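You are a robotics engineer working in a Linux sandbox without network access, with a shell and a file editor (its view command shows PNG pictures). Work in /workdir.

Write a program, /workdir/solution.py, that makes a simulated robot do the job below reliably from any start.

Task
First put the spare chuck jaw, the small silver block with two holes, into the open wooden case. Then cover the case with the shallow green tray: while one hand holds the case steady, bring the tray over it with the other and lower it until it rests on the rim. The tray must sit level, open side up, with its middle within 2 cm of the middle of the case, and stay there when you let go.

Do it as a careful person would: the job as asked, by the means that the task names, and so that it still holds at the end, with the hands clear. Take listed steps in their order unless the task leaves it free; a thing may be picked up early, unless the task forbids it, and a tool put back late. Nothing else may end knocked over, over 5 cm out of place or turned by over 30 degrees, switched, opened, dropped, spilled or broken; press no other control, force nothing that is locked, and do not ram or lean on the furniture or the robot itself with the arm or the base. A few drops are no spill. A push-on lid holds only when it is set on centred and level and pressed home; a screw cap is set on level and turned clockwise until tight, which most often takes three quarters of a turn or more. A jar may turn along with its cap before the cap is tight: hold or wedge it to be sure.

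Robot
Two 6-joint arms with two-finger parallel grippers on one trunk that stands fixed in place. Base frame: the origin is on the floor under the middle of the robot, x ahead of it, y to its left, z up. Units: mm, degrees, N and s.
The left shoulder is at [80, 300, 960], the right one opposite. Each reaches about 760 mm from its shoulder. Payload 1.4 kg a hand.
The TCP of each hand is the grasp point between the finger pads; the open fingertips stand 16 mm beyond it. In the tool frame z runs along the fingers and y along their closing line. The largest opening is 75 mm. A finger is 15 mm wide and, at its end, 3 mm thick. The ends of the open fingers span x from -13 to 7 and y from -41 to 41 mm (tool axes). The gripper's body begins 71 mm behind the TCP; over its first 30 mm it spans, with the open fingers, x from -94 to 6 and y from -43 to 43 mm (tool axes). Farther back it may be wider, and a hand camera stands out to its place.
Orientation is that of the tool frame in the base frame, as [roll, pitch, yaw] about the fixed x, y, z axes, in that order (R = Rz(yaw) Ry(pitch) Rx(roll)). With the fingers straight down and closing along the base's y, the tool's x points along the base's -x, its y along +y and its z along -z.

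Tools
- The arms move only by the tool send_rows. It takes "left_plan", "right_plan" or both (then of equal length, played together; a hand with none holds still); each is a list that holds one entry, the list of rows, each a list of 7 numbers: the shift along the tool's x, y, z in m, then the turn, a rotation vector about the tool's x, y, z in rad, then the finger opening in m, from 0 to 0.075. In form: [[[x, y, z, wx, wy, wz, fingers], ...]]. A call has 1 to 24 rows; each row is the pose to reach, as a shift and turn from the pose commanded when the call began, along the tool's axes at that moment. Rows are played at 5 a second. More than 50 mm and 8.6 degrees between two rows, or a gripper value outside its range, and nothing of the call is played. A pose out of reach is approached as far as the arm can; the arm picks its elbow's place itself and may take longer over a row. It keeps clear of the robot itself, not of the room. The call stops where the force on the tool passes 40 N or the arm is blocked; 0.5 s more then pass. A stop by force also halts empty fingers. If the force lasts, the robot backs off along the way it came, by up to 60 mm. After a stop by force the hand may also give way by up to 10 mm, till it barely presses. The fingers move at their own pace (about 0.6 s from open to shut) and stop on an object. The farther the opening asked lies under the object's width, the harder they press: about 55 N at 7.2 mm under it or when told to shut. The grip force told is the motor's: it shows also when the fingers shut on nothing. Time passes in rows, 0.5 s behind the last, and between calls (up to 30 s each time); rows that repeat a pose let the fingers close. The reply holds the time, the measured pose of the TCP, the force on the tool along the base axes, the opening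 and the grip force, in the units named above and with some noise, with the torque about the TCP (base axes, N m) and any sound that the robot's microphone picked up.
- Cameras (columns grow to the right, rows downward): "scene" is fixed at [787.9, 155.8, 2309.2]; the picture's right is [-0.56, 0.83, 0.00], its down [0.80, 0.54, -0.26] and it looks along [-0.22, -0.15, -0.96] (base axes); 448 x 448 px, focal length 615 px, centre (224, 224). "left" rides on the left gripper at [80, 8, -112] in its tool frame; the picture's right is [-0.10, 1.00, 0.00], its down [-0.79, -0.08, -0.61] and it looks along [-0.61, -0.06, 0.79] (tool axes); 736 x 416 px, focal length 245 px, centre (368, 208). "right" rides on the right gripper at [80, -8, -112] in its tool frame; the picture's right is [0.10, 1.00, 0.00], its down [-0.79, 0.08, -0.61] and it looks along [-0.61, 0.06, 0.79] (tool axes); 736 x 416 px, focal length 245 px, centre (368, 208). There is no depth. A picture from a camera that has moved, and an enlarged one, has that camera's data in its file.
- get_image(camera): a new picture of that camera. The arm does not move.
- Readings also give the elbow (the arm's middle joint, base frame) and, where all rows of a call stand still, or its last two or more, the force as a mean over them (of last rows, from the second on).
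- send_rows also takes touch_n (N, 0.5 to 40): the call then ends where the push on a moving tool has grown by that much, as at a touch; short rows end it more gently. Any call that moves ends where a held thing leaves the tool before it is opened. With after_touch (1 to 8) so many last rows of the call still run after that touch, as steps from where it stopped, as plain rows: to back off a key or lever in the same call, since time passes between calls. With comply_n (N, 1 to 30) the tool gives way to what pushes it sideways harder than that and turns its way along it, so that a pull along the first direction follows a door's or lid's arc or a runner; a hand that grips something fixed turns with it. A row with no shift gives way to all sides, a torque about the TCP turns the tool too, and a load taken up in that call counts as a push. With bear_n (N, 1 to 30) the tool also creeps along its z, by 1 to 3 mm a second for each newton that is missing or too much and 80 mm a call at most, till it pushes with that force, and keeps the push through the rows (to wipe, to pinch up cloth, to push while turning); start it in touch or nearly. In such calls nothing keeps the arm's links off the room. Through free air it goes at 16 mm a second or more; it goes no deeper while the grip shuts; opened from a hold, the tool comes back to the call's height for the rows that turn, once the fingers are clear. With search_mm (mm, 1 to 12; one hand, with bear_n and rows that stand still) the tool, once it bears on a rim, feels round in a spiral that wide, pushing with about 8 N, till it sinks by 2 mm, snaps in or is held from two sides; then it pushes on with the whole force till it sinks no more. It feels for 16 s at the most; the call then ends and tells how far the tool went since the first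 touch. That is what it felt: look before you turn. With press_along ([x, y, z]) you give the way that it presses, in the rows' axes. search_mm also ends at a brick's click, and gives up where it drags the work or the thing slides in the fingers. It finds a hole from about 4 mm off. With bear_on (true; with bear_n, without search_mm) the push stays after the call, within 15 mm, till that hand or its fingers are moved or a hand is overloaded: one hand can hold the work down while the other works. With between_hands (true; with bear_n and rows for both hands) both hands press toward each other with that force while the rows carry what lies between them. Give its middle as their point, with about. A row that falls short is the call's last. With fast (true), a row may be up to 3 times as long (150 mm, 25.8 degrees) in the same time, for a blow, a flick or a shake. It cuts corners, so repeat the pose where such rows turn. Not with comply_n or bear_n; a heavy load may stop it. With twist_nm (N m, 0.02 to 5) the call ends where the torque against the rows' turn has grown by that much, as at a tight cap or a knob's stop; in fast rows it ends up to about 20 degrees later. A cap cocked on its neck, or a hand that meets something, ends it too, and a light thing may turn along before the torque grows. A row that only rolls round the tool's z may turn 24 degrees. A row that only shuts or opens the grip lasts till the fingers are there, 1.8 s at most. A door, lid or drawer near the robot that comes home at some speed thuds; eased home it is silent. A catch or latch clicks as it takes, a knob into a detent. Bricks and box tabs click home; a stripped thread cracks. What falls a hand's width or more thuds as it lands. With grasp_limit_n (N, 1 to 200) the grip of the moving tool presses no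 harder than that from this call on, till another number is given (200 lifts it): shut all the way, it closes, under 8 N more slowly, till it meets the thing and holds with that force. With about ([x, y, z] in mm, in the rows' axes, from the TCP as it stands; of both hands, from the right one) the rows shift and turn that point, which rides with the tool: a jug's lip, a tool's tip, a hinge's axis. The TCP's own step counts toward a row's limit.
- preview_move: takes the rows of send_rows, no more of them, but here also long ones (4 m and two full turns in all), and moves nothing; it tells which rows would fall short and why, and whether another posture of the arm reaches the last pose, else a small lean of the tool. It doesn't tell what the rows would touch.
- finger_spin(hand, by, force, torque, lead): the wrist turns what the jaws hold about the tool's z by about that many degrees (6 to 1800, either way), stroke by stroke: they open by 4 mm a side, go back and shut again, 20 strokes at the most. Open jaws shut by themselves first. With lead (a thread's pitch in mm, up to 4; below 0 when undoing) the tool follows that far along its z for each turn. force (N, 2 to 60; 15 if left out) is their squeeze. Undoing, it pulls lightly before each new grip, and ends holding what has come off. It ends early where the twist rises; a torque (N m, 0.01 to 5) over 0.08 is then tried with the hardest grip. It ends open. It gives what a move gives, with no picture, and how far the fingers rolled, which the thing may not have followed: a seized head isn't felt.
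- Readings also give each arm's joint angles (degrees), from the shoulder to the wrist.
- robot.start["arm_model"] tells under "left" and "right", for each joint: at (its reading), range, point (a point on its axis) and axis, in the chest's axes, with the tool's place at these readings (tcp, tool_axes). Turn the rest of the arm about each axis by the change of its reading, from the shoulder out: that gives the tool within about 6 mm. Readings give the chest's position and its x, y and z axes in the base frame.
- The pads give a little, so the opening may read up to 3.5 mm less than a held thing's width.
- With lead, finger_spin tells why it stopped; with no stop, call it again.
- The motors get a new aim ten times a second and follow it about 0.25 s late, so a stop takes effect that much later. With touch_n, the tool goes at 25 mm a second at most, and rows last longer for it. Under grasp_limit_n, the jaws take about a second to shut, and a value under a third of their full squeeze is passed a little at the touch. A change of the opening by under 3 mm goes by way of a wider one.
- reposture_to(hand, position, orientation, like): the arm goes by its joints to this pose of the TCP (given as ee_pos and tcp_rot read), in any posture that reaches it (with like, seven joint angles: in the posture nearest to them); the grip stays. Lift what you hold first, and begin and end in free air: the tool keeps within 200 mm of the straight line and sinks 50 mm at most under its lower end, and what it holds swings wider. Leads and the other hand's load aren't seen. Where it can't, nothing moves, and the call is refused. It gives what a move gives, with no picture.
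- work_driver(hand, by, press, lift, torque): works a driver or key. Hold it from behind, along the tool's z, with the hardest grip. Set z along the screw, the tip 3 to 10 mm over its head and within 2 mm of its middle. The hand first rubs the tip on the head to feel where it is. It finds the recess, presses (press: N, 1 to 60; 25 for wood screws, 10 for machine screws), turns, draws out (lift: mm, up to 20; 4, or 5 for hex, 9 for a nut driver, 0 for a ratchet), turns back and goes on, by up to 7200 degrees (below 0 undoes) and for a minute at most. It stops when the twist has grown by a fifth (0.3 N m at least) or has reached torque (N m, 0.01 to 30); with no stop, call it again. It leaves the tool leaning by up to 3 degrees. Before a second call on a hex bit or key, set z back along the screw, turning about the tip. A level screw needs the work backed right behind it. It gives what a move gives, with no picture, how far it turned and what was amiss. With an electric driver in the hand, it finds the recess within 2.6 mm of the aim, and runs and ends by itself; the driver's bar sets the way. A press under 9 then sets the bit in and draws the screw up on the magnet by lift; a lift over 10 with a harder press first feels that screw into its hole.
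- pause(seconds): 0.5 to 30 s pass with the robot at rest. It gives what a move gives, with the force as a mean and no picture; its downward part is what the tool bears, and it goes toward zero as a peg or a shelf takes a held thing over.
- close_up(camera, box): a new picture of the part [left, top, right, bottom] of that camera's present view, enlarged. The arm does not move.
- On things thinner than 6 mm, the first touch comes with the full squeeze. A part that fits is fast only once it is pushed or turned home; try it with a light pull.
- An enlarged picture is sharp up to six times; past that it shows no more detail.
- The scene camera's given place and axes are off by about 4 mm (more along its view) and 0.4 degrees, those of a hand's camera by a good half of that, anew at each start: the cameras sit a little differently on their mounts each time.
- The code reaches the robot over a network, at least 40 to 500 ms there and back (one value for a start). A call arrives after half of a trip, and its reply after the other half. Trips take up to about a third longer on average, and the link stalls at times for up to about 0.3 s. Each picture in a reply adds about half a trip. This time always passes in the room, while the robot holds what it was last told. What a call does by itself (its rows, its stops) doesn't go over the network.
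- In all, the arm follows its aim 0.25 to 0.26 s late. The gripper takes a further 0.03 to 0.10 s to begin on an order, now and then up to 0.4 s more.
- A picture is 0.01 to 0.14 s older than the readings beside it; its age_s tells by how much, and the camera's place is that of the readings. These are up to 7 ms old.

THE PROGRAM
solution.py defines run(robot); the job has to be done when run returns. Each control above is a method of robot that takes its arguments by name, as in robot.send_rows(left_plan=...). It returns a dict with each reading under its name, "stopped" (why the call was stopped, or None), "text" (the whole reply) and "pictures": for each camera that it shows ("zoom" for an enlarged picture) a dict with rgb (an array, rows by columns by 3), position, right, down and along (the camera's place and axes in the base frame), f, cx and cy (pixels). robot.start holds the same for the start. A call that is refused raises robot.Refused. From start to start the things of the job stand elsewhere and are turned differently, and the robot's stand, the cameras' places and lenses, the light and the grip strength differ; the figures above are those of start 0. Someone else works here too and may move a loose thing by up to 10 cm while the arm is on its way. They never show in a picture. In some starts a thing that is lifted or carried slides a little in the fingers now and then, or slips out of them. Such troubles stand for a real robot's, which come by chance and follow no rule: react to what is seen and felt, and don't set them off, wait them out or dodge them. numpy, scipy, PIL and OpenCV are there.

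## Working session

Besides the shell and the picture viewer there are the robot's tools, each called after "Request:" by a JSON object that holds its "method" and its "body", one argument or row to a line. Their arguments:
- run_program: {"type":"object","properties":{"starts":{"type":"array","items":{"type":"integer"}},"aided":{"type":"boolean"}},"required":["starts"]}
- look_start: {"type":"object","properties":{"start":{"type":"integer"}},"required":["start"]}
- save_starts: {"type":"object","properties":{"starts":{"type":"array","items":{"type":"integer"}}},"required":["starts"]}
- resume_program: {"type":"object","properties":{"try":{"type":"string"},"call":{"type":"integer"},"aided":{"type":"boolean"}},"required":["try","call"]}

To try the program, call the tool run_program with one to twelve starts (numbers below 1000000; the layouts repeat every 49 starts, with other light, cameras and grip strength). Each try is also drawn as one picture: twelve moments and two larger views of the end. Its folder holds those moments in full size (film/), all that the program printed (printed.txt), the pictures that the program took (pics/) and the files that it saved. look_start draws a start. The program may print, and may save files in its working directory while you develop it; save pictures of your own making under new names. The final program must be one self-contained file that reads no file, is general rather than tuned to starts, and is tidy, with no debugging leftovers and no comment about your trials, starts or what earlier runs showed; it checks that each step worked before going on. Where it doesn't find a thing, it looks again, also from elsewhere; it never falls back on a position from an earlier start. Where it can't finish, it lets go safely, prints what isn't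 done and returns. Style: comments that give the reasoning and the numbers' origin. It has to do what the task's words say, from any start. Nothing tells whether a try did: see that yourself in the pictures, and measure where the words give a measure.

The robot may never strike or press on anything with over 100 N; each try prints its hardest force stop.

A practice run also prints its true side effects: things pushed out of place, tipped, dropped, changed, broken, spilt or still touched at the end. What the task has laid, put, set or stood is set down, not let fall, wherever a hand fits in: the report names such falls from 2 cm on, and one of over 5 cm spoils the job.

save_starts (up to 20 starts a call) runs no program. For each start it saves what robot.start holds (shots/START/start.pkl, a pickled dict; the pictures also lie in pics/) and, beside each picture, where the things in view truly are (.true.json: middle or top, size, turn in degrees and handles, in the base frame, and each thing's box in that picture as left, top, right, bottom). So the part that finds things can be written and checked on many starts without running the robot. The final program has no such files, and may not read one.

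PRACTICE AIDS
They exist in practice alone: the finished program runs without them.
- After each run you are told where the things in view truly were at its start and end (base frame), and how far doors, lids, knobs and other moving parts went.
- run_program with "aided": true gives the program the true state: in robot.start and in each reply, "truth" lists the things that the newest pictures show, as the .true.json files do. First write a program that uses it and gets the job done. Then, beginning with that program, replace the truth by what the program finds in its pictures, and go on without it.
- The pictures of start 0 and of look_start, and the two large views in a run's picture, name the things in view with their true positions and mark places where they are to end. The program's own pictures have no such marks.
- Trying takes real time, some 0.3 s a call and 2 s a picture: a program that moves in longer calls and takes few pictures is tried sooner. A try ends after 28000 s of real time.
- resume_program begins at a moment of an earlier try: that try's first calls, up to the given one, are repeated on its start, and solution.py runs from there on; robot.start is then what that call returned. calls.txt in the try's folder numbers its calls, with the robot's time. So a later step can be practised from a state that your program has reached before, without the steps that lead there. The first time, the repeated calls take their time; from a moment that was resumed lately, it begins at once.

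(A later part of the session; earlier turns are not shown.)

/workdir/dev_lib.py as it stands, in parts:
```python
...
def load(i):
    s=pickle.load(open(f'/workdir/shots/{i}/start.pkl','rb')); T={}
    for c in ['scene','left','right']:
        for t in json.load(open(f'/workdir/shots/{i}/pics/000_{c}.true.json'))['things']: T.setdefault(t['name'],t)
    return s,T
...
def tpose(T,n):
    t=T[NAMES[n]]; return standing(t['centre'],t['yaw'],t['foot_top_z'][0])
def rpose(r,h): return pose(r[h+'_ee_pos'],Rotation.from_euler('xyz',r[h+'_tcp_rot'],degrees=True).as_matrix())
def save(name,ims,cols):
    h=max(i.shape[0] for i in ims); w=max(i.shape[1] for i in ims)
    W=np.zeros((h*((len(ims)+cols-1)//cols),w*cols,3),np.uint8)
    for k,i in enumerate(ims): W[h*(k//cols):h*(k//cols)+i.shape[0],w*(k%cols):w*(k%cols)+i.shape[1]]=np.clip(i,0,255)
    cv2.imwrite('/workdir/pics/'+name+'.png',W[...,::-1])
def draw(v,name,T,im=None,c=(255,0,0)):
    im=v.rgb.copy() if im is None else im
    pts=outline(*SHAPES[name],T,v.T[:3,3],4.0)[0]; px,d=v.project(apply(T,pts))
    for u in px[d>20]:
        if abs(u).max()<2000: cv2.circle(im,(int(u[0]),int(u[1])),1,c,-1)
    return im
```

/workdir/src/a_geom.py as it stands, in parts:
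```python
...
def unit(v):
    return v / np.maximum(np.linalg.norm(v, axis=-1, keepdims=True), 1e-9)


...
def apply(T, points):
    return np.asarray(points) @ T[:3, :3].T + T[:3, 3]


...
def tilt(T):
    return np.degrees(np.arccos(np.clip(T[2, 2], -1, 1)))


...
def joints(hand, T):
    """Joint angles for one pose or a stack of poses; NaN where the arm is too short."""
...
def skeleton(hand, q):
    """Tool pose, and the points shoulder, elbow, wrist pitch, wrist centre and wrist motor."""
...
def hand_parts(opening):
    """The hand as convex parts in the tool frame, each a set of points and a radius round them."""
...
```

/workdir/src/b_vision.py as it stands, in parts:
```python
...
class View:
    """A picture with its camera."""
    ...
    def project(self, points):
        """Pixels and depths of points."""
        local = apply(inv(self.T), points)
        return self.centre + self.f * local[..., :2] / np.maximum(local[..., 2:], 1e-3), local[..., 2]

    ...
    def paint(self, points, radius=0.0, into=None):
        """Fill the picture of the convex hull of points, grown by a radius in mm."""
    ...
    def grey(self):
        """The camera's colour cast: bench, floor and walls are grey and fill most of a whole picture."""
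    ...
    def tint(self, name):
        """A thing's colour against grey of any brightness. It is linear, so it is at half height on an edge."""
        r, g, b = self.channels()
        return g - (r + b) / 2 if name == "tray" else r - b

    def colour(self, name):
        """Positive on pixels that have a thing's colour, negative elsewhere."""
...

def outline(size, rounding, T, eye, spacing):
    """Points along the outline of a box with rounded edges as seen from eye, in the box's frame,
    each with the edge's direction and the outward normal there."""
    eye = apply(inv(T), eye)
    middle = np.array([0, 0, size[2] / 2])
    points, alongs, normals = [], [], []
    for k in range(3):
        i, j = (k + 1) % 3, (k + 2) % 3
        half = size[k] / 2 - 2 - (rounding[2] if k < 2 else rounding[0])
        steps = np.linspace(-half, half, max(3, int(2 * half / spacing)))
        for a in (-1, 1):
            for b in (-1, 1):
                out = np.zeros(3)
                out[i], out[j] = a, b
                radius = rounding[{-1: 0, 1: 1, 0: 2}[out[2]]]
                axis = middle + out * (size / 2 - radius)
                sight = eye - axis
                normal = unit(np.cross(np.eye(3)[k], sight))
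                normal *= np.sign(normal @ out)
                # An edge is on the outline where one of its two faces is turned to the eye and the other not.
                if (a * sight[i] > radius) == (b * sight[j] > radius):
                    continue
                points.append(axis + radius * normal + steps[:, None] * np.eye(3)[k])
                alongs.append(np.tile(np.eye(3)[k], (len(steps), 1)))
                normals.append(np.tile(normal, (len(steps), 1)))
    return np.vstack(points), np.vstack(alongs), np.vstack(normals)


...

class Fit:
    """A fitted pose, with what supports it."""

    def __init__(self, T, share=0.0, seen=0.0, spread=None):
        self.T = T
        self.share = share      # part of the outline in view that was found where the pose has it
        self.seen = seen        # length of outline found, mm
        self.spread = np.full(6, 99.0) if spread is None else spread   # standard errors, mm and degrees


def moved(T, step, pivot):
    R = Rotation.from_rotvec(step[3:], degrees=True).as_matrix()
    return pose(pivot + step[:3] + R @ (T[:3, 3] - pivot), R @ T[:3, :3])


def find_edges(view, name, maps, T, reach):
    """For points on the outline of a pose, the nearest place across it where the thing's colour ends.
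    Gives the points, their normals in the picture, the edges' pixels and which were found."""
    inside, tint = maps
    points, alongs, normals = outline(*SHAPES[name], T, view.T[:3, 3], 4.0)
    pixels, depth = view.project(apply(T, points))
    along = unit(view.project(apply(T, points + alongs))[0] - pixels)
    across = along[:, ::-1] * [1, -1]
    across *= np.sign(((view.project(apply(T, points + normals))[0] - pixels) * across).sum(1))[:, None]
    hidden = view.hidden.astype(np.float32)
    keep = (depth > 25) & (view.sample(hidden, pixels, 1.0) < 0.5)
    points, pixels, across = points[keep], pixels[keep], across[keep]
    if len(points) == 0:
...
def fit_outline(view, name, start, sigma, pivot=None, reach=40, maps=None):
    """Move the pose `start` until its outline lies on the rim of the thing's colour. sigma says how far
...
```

View /workdir/pics/a.png

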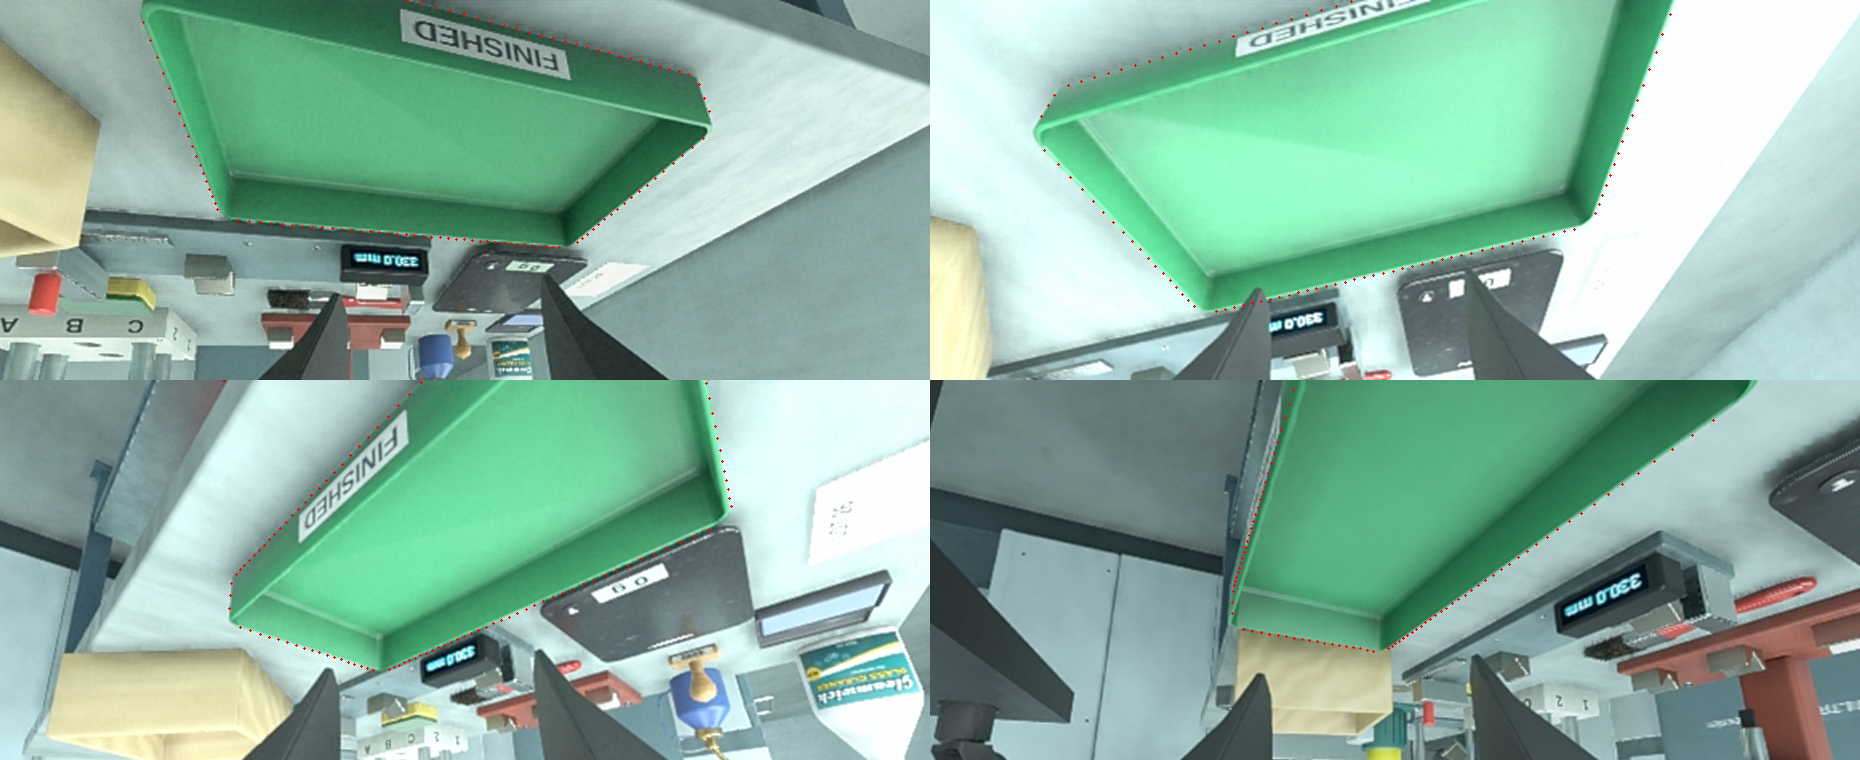

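```bash
cd /workdir; python3 - <<'E'
s=open('src/b_vision.py').read()
a=s.index('def outline('); b=s.index('class Fit:')
s=s[:a]+'''# Size; radii of the lower, upper and upright edges; how far the walls draw in towards the foot.
SHAPES = {"case": (CASE, (3.0, 4.0, 4.0), 0.0), "tray": (TRAY, (2.0, 1.0, 9.0), 3.0)}


def outline(name, T, eye, spacing=4.0):
    """Points along a thing's outline as seen from eye, in the thing's frame,
    each with its edge's direction and the outward normal there."""
    size, rounding, taper = SHAPES[name]
    eye = apply(inv(T), eye)
    points, alongs, normals = [], [], []
    for k in range(3):
        for signs in ((-1, -1), (-1, 1), (1, -1), (1, 1)):
            faces = np.delete(np.eye(3), k, 0) * np.array(signs)[:, None]
            ends = faces.sum(0) + np.outer([-1, 1], np.eye(3)[k])
            radius = rounding[2 if k == 2 else int(ends[0, 2] > 0)]
            ends = ends * (size / 2 - np.outer(ends[:, 2] < 0, [taper, taper, 0])) + size[2] / 2 * UP
            faces = unit(faces - np.outer(faces[:, 2] == 0, UP) * taper / size[2])
            # An edge is on the outline where one of its two faces is turned to the eye and the other is not.
            if np.prod(faces @ (eye - ends[0])) > 0:
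                continue
            along, length = unit(ends[1] - ends[0]), np.linalg.norm(ends[1] - ends[0])
            axis = ends[0] - radius * faces.sum(0)
            normal = unit(np.cross(along, eye - axis))
            normal *= np.sign(normal @ faces.sum(0))
            trim = 2 + rounding[0 if k == 2 else 2]
            steps = np.arange(trim, length - trim, spacing)
            if name == "tray" and k == 0 and signs[1] < 0:
                steps = steps[abs(steps - length / 2) > 60]     # a white label covers the middle of a long wall
            points.append(axis + radius * normal + steps[:, None] * along)
            alongs.append(np.tile(along, (len(steps), 1)))
            normals.append(np.tile(normal, (len(steps), 1)))
    return np.vstack(points), np.vstack(alongs), np.vstack(normals)


'''+s[b:]
s=s.replace("outline(*SHAPES[name], T, view.T[:3, 3], 4.0)","outline(name, T, view.T[:3, 3])")
open('src/b_vision.py','w').write(s)
s=open('dev_lib.py').read().replace("outline(*SHAPES[name],T,v.T[:3,3],4.0)","outline(name,T,v.T[:3,3])"); open('dev_lib.py','w').write(s)
E
cat > dev_t6.py <<'E'
from dev_lib import *
from scipy.optimize import least_squares
D={st:pickle.load(open(f'runs/007_start{st}/data.pkl','rb')) for st in (0,7,39)}
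hand='left'
for size,rd,tp in [((330,170,45),(2,1,9),2),((330,170,45),(2,1,9),3),((330,170,45),(2,1,9),4),((330,170,45),(2,1,9),5),((330,170,45),(5,1,9),2),((330,170,45),(5,1,9),3),((328,168,45),(2,1,9),2),((328,168,45),(5,1,9),1),((330,170,44),(2,1,9),3)]:
  SHAPES['tray']=(np.array(size,float),rd,tp); o=f'{size} {rd} {tp}: '
  for st in D:
    T,S,Z,L=D[st]; O=[]
    v=View(Z[1]); v.white=View(S).grey()
    f=fit_outline(v,'tray',tpose(T,'tray'),[30,30,30,10,10,10]); o+=f"| dz {f.T[2,3]-800:.1f} tilt {tilt(f.T):.1f} "
    for h,name,p,R,r,P in L:
        if h!=hand: continue
        n='tray' if 'tray' in name else 'case'; v=View(P); v.white=v.grey(); H=rpose(r,h)
        for pts,rad in hand_parts(75): v.paint(apply(H,pts),rad+2,v.hidden)
        f=fit_outline(v,n,tpose(T,n),[15,15,15,6,6,6],H[:3,3],56)
        maps=((v.colour(n) > 0).astype(np.float32), v.tint(n))
        pts,ac,ed,fo=find_edges(v,n,maps,f.T,4)
        O.append((v,n,H,joints(h,H),pts[fo],ac[fo],ed[fo],f))
    def model(x,q,H):
        return skeleton(hand,q+x[:6])[0]@inv(skeleton(hand,q)[0])@H@moved(np.eye(4),x[6:12],np.array([80,0,-112.]))
    def res(x):
        out=[]
        for v,n,H,q,pts,ac,ed,f in O:
            Ht=model(x,q,H); Tn=tpose(T,n)
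            if n=='case': Tn=moved(Tn,np.array([x[12],x[13],0,0,0,x[14]]),Tn[:3,3])
            out.append(((v.project(apply(H@inv(Ht)@Tn,pts))[0]-ed)*ac).sum(1)/3)
        return np.concatenate(out+[x[:6]/4,x[6:9]/3,x[9:12]/.5,x[12:15]/0.3])
    s=least_squares(res,np.zeros(15),loss='soft_l1',f_scale=0.5,max_nfev=12)
    e=np.array([gap(model(s.x,q,H),tpose(T,n)@inv(f.T)@H) for v,n,H,q,pts,ac,ed,f in O if n=='tray'])
    o+='rms %.2f %s'%(3*s.fun[:-15].std(),e.mean(0))
  print(o)
E
python3 dev_t6.py
```

```text
(330, 170, 45) (2, 1, 9) 2: | dz -5.5 tilt 1.5 rms 0.98 [7.7 1.6]| dz 8.9 tilt 1.6 rms 1.01 [2.1 0.3]| dz -5.9 tilt 0.2 rms 2.15 [6.7 1.1]
(330, 170, 45) (2, 1, 9) 3: | dz -2.7 tilt 0.5 rms 0.90 [6.4 1.3]| dz 12.2 tilt 3.4 rms 1.03 [2.2 0.4]| dz -4.1 tilt 0.2 rms 2.16 [7.4 1.3]
(330, 170, 45) (2, 1, 9) 4: | dz 1.6 tilt 1.3 rms 0.86 [6.  1.2]| dz 8.9 tilt 2.8 rms 1.06 [2.7 0.5]| dz -2.3 tilt 0.4 rms 2.19 [8.2 1.5]
(330, 170, 45) (2, 1, 9) 5: | dz 8.3 tilt 3.3 rms 0.79 [5.7 1.2]| dz 8.9 tilt 2.8 rms 1.10 [3.4 0.7]| dz -0.3 tilt 0.6 rms 2.23 [9.  1.6]
(330, 170, 45) (5, 1, 9) 2: | dz -4.7 tilt 0.7 rms 0.92 [6.9 1.4]| dz 9.4 tilt 2.0 rms 1.01 [2.4 0.4]| dz -5.1 tilt 0.7 rms 2.14 [7.  1.2]
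(330, 170, 45) (5, 1, 9) 3: | dz -1.6 tilt 0.5 rms 0.86 [5.7 1.2]| dz 13.5 tilt 4.0 rms 1.05 [2.6 0.5]| dz -3.0 tilt 0.9 rms 2.17 [7.9 1.4]
(328, 168, 45) (2, 1, 9) 2: | dz 6.5 tilt 0.8 rms 0.81 [6.1 1.2]| dz 18.7 tilt 3.7 rms 1.08 [2.3 0.4]| dz -1.6 tilt 0.4 rms 2.16 [6.8 1.4]
(328, 168, 45) (5, 1, 9) 1: | dz 4.3 tilt 0.8 rms 0.83 [6.6 1.4]| dz 16.0 tilt 2.1 rms 1.06 [2.6 0.5]| dz -2.9 tilt 0.8 rms 2.13 [6.7 1.4]
(330, 170, 44) (2, 1, 9) 3: | dz -1.3 tilt 0.4 rms 0.83 [6.1 1.2]| dz 13.6 tilt 3.5 rms 1.03 [2.3 0.4]| dz -2.6 tilt 0.5 rms 2.12 [7.5 1.4]
```

```bash
cd /workdir
cat > dev_t7.py <<'E'
from dev_lib import *
import collections
c=collections.Counter()
for i in range(49):
    s,T=load(i)
    a=None
    if 'deburrer switch' in T: a=np.array(T['deburrer switch']['centre'][:2])+[92,0]
    elif 'deburring cone' in T: a=np.array(T['deburring cone']['centre'][:2])
    elif 'gauge slide' in T: a=np.array(T['gauge slide']['centre'][:2])+[52,-295]
    c[tuple(a.tolist()) if a is not None else None]+=1
print(c)
def ring(c,r,z): a=np.linspace(0,6.3,40); return np.stack([c[0]+r*np.cos(a),c[1]+r*np.sin(a),z+0*a],1)
def box(lo,hi):
    lo,hi=np.array(lo,float),np.array(hi,float); out=[]
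    for k in range(3):
        for a in (0,1):
            for b in (0,1):
                p=lo.copy(); i,j=(k+1)%3,(k+2)%3; p[i]=(lo,hi)[a][i]; p[j]=(lo,hi)[b][j]; q=p.copy(); q[k]=hi[k]; out.append(np.linspace(p,q,20))
    return np.vstack(out)
M=[ring((0,0),42,940),ring((0,0),48,860),box((-62,-62,800),(62,62,812)),box((-82,-30,812),(-35,30,875)),box((-103,-16,826),(-82,16,858)),ring((-75,295),9,892),box((-90,280,800),(-10,310,860)),box((-100,250,800),(0,650,815)),box((-100,530,815),(-60,620,845))]
ims=[]
T,S,Z,L=pickle.load(open('runs/007_start39/data.pkl','rb'))
views=[]
for k in (13,9,7):
    h,name,p,R,r,P=L[k]; v=View(P); v.white=v.grey(); H=rpose(r,h)
    for pts,rad in hand_parts(75): v.paint(apply(H,pts),rad+2,v.hidden)
    f=fit_outline(v,'case',tpose(T,'case'),[15,15,15,6,6,6],H[:3,3],56); v.T=tpose(T,'case')@inv(f.T)@v.T; views.append((v,(790,-290)))
for i in (39,5,44):
    s,T2=load(i); v=View(s['pictures']['scene']); f=fit_outline(v,'case',tpose(T2,'case'),[30,30,.1,.1,.1,.1]); v.T=tpose(T2,'case')@inv(f.T)@v.T
    views.append((v,(790,-290) if i==39 else np.array(T2['deburrer switch']['centre'][:2])+[92,0]))
for k,(v,a) in enumerate(views):
    sc=1.7 if k<3 else 1.4
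    im=cv2.resize(v.rgb,None,fx=sc,fy=sc,interpolation=cv2.INTER_CUBIC)
    for m in M:
        px,d=v.project(m+[a[0],a[1],0])
        for u in px[d>20]: cv2.circle(im,(int(sc*u[0]),int(sc*u[1])),1,(255,0,255),-1)
    ims.append(im[:450,(0,0,620)[k]:][:,:627] if k<3 else im[(177,100,0)[k-3]:][:450])
save('a',ims,3)
E
python3 dev_t7.py
```

```text
Counter({(690.0, -140.0): 9, (690.0, -190.0): 8, (740.0, -190.0): 7, (640.0, -190.0): 7, (740.0, -240.0): 5, (740.0, -340.0): 4, (690.0, -240.0): 4, (640.0, -140.0): 3, (790.0, -190.0): 1, (790.0, -290.0): 1})Traceback (most recent call last):
  File "/workdir/dev_t7.py", line 30, in <module>
    views.append((v,(790,-290) if i==39 else np.array(T2['deburrer switch']['centre'][:2])+[92,0]))
                                                      ~~^^^^^^^^^^^^^^^^^^^
KeyError: 'deburrer switch'
```

View /workdir/pics/a.png

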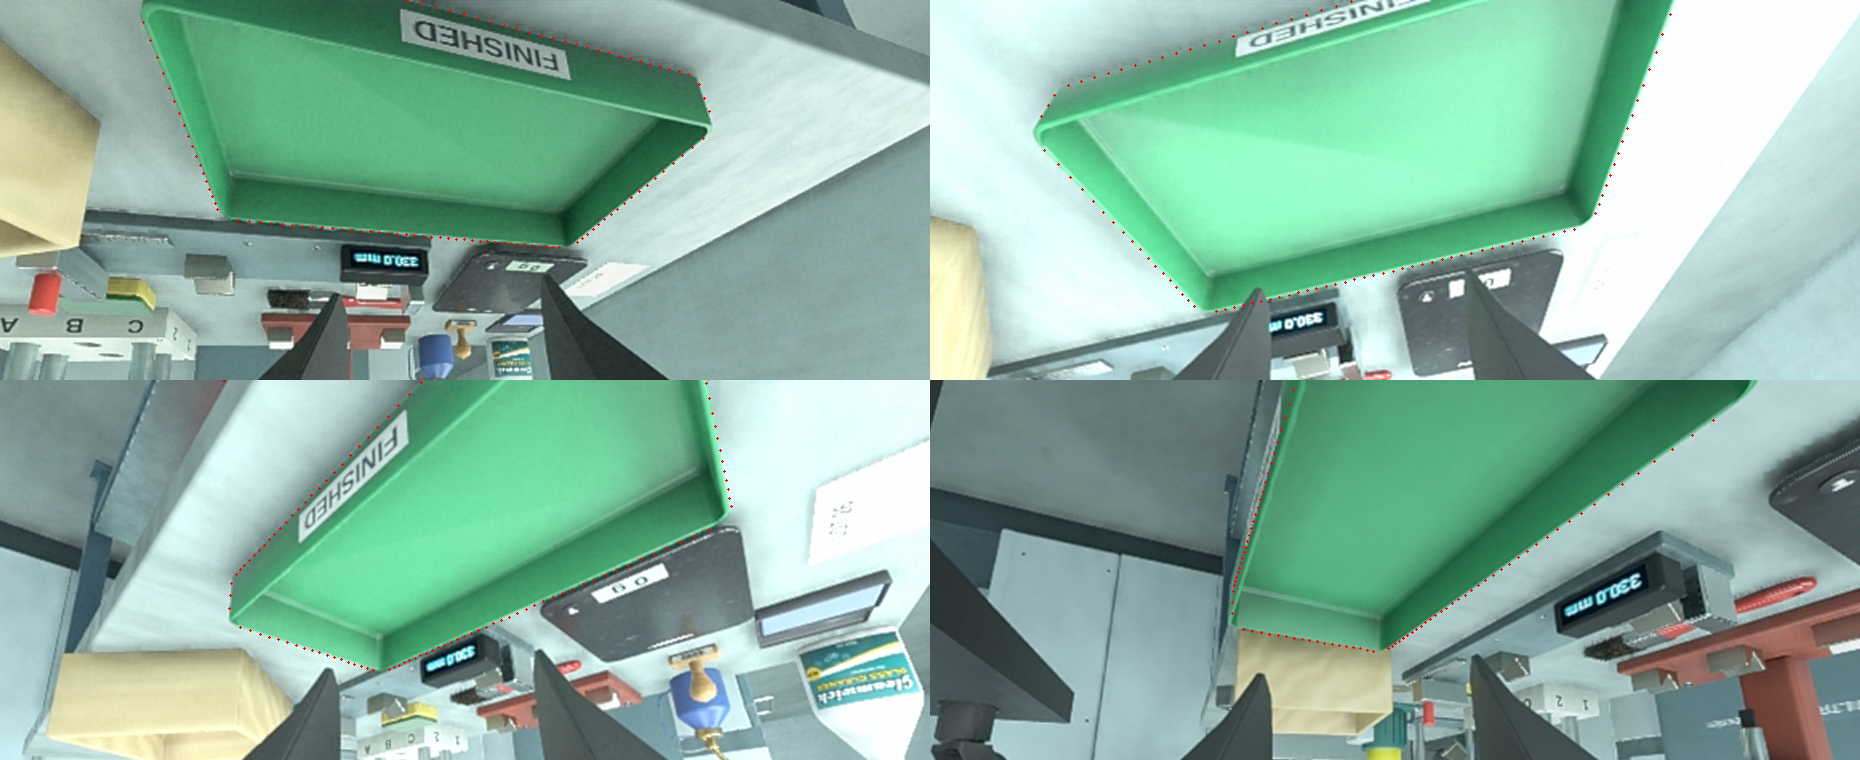

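```bash
cd /workdir; cat >> dev_lib.py <<'E'
def anchor(T):
    if 'deburrer switch' in T: return np.array(T['deburrer switch']['centre'][:2])+[92,0]
    if 'deburring cone' in T: return np.array(T['deburring cone']['centre'][:2])
    return np.array(T['gauge slide']['centre'][:2])+[52,-295]
E
sed -i "s/(790,-290) if i==39 else np.array(T2\['deburrer switch'\]\['centre'\]\[:2\])+\[92,0\]/anchor(T2)/" dev_t7.py; python3 dev_t7.py >/dev/null && echo ok
```

```text
ok
```

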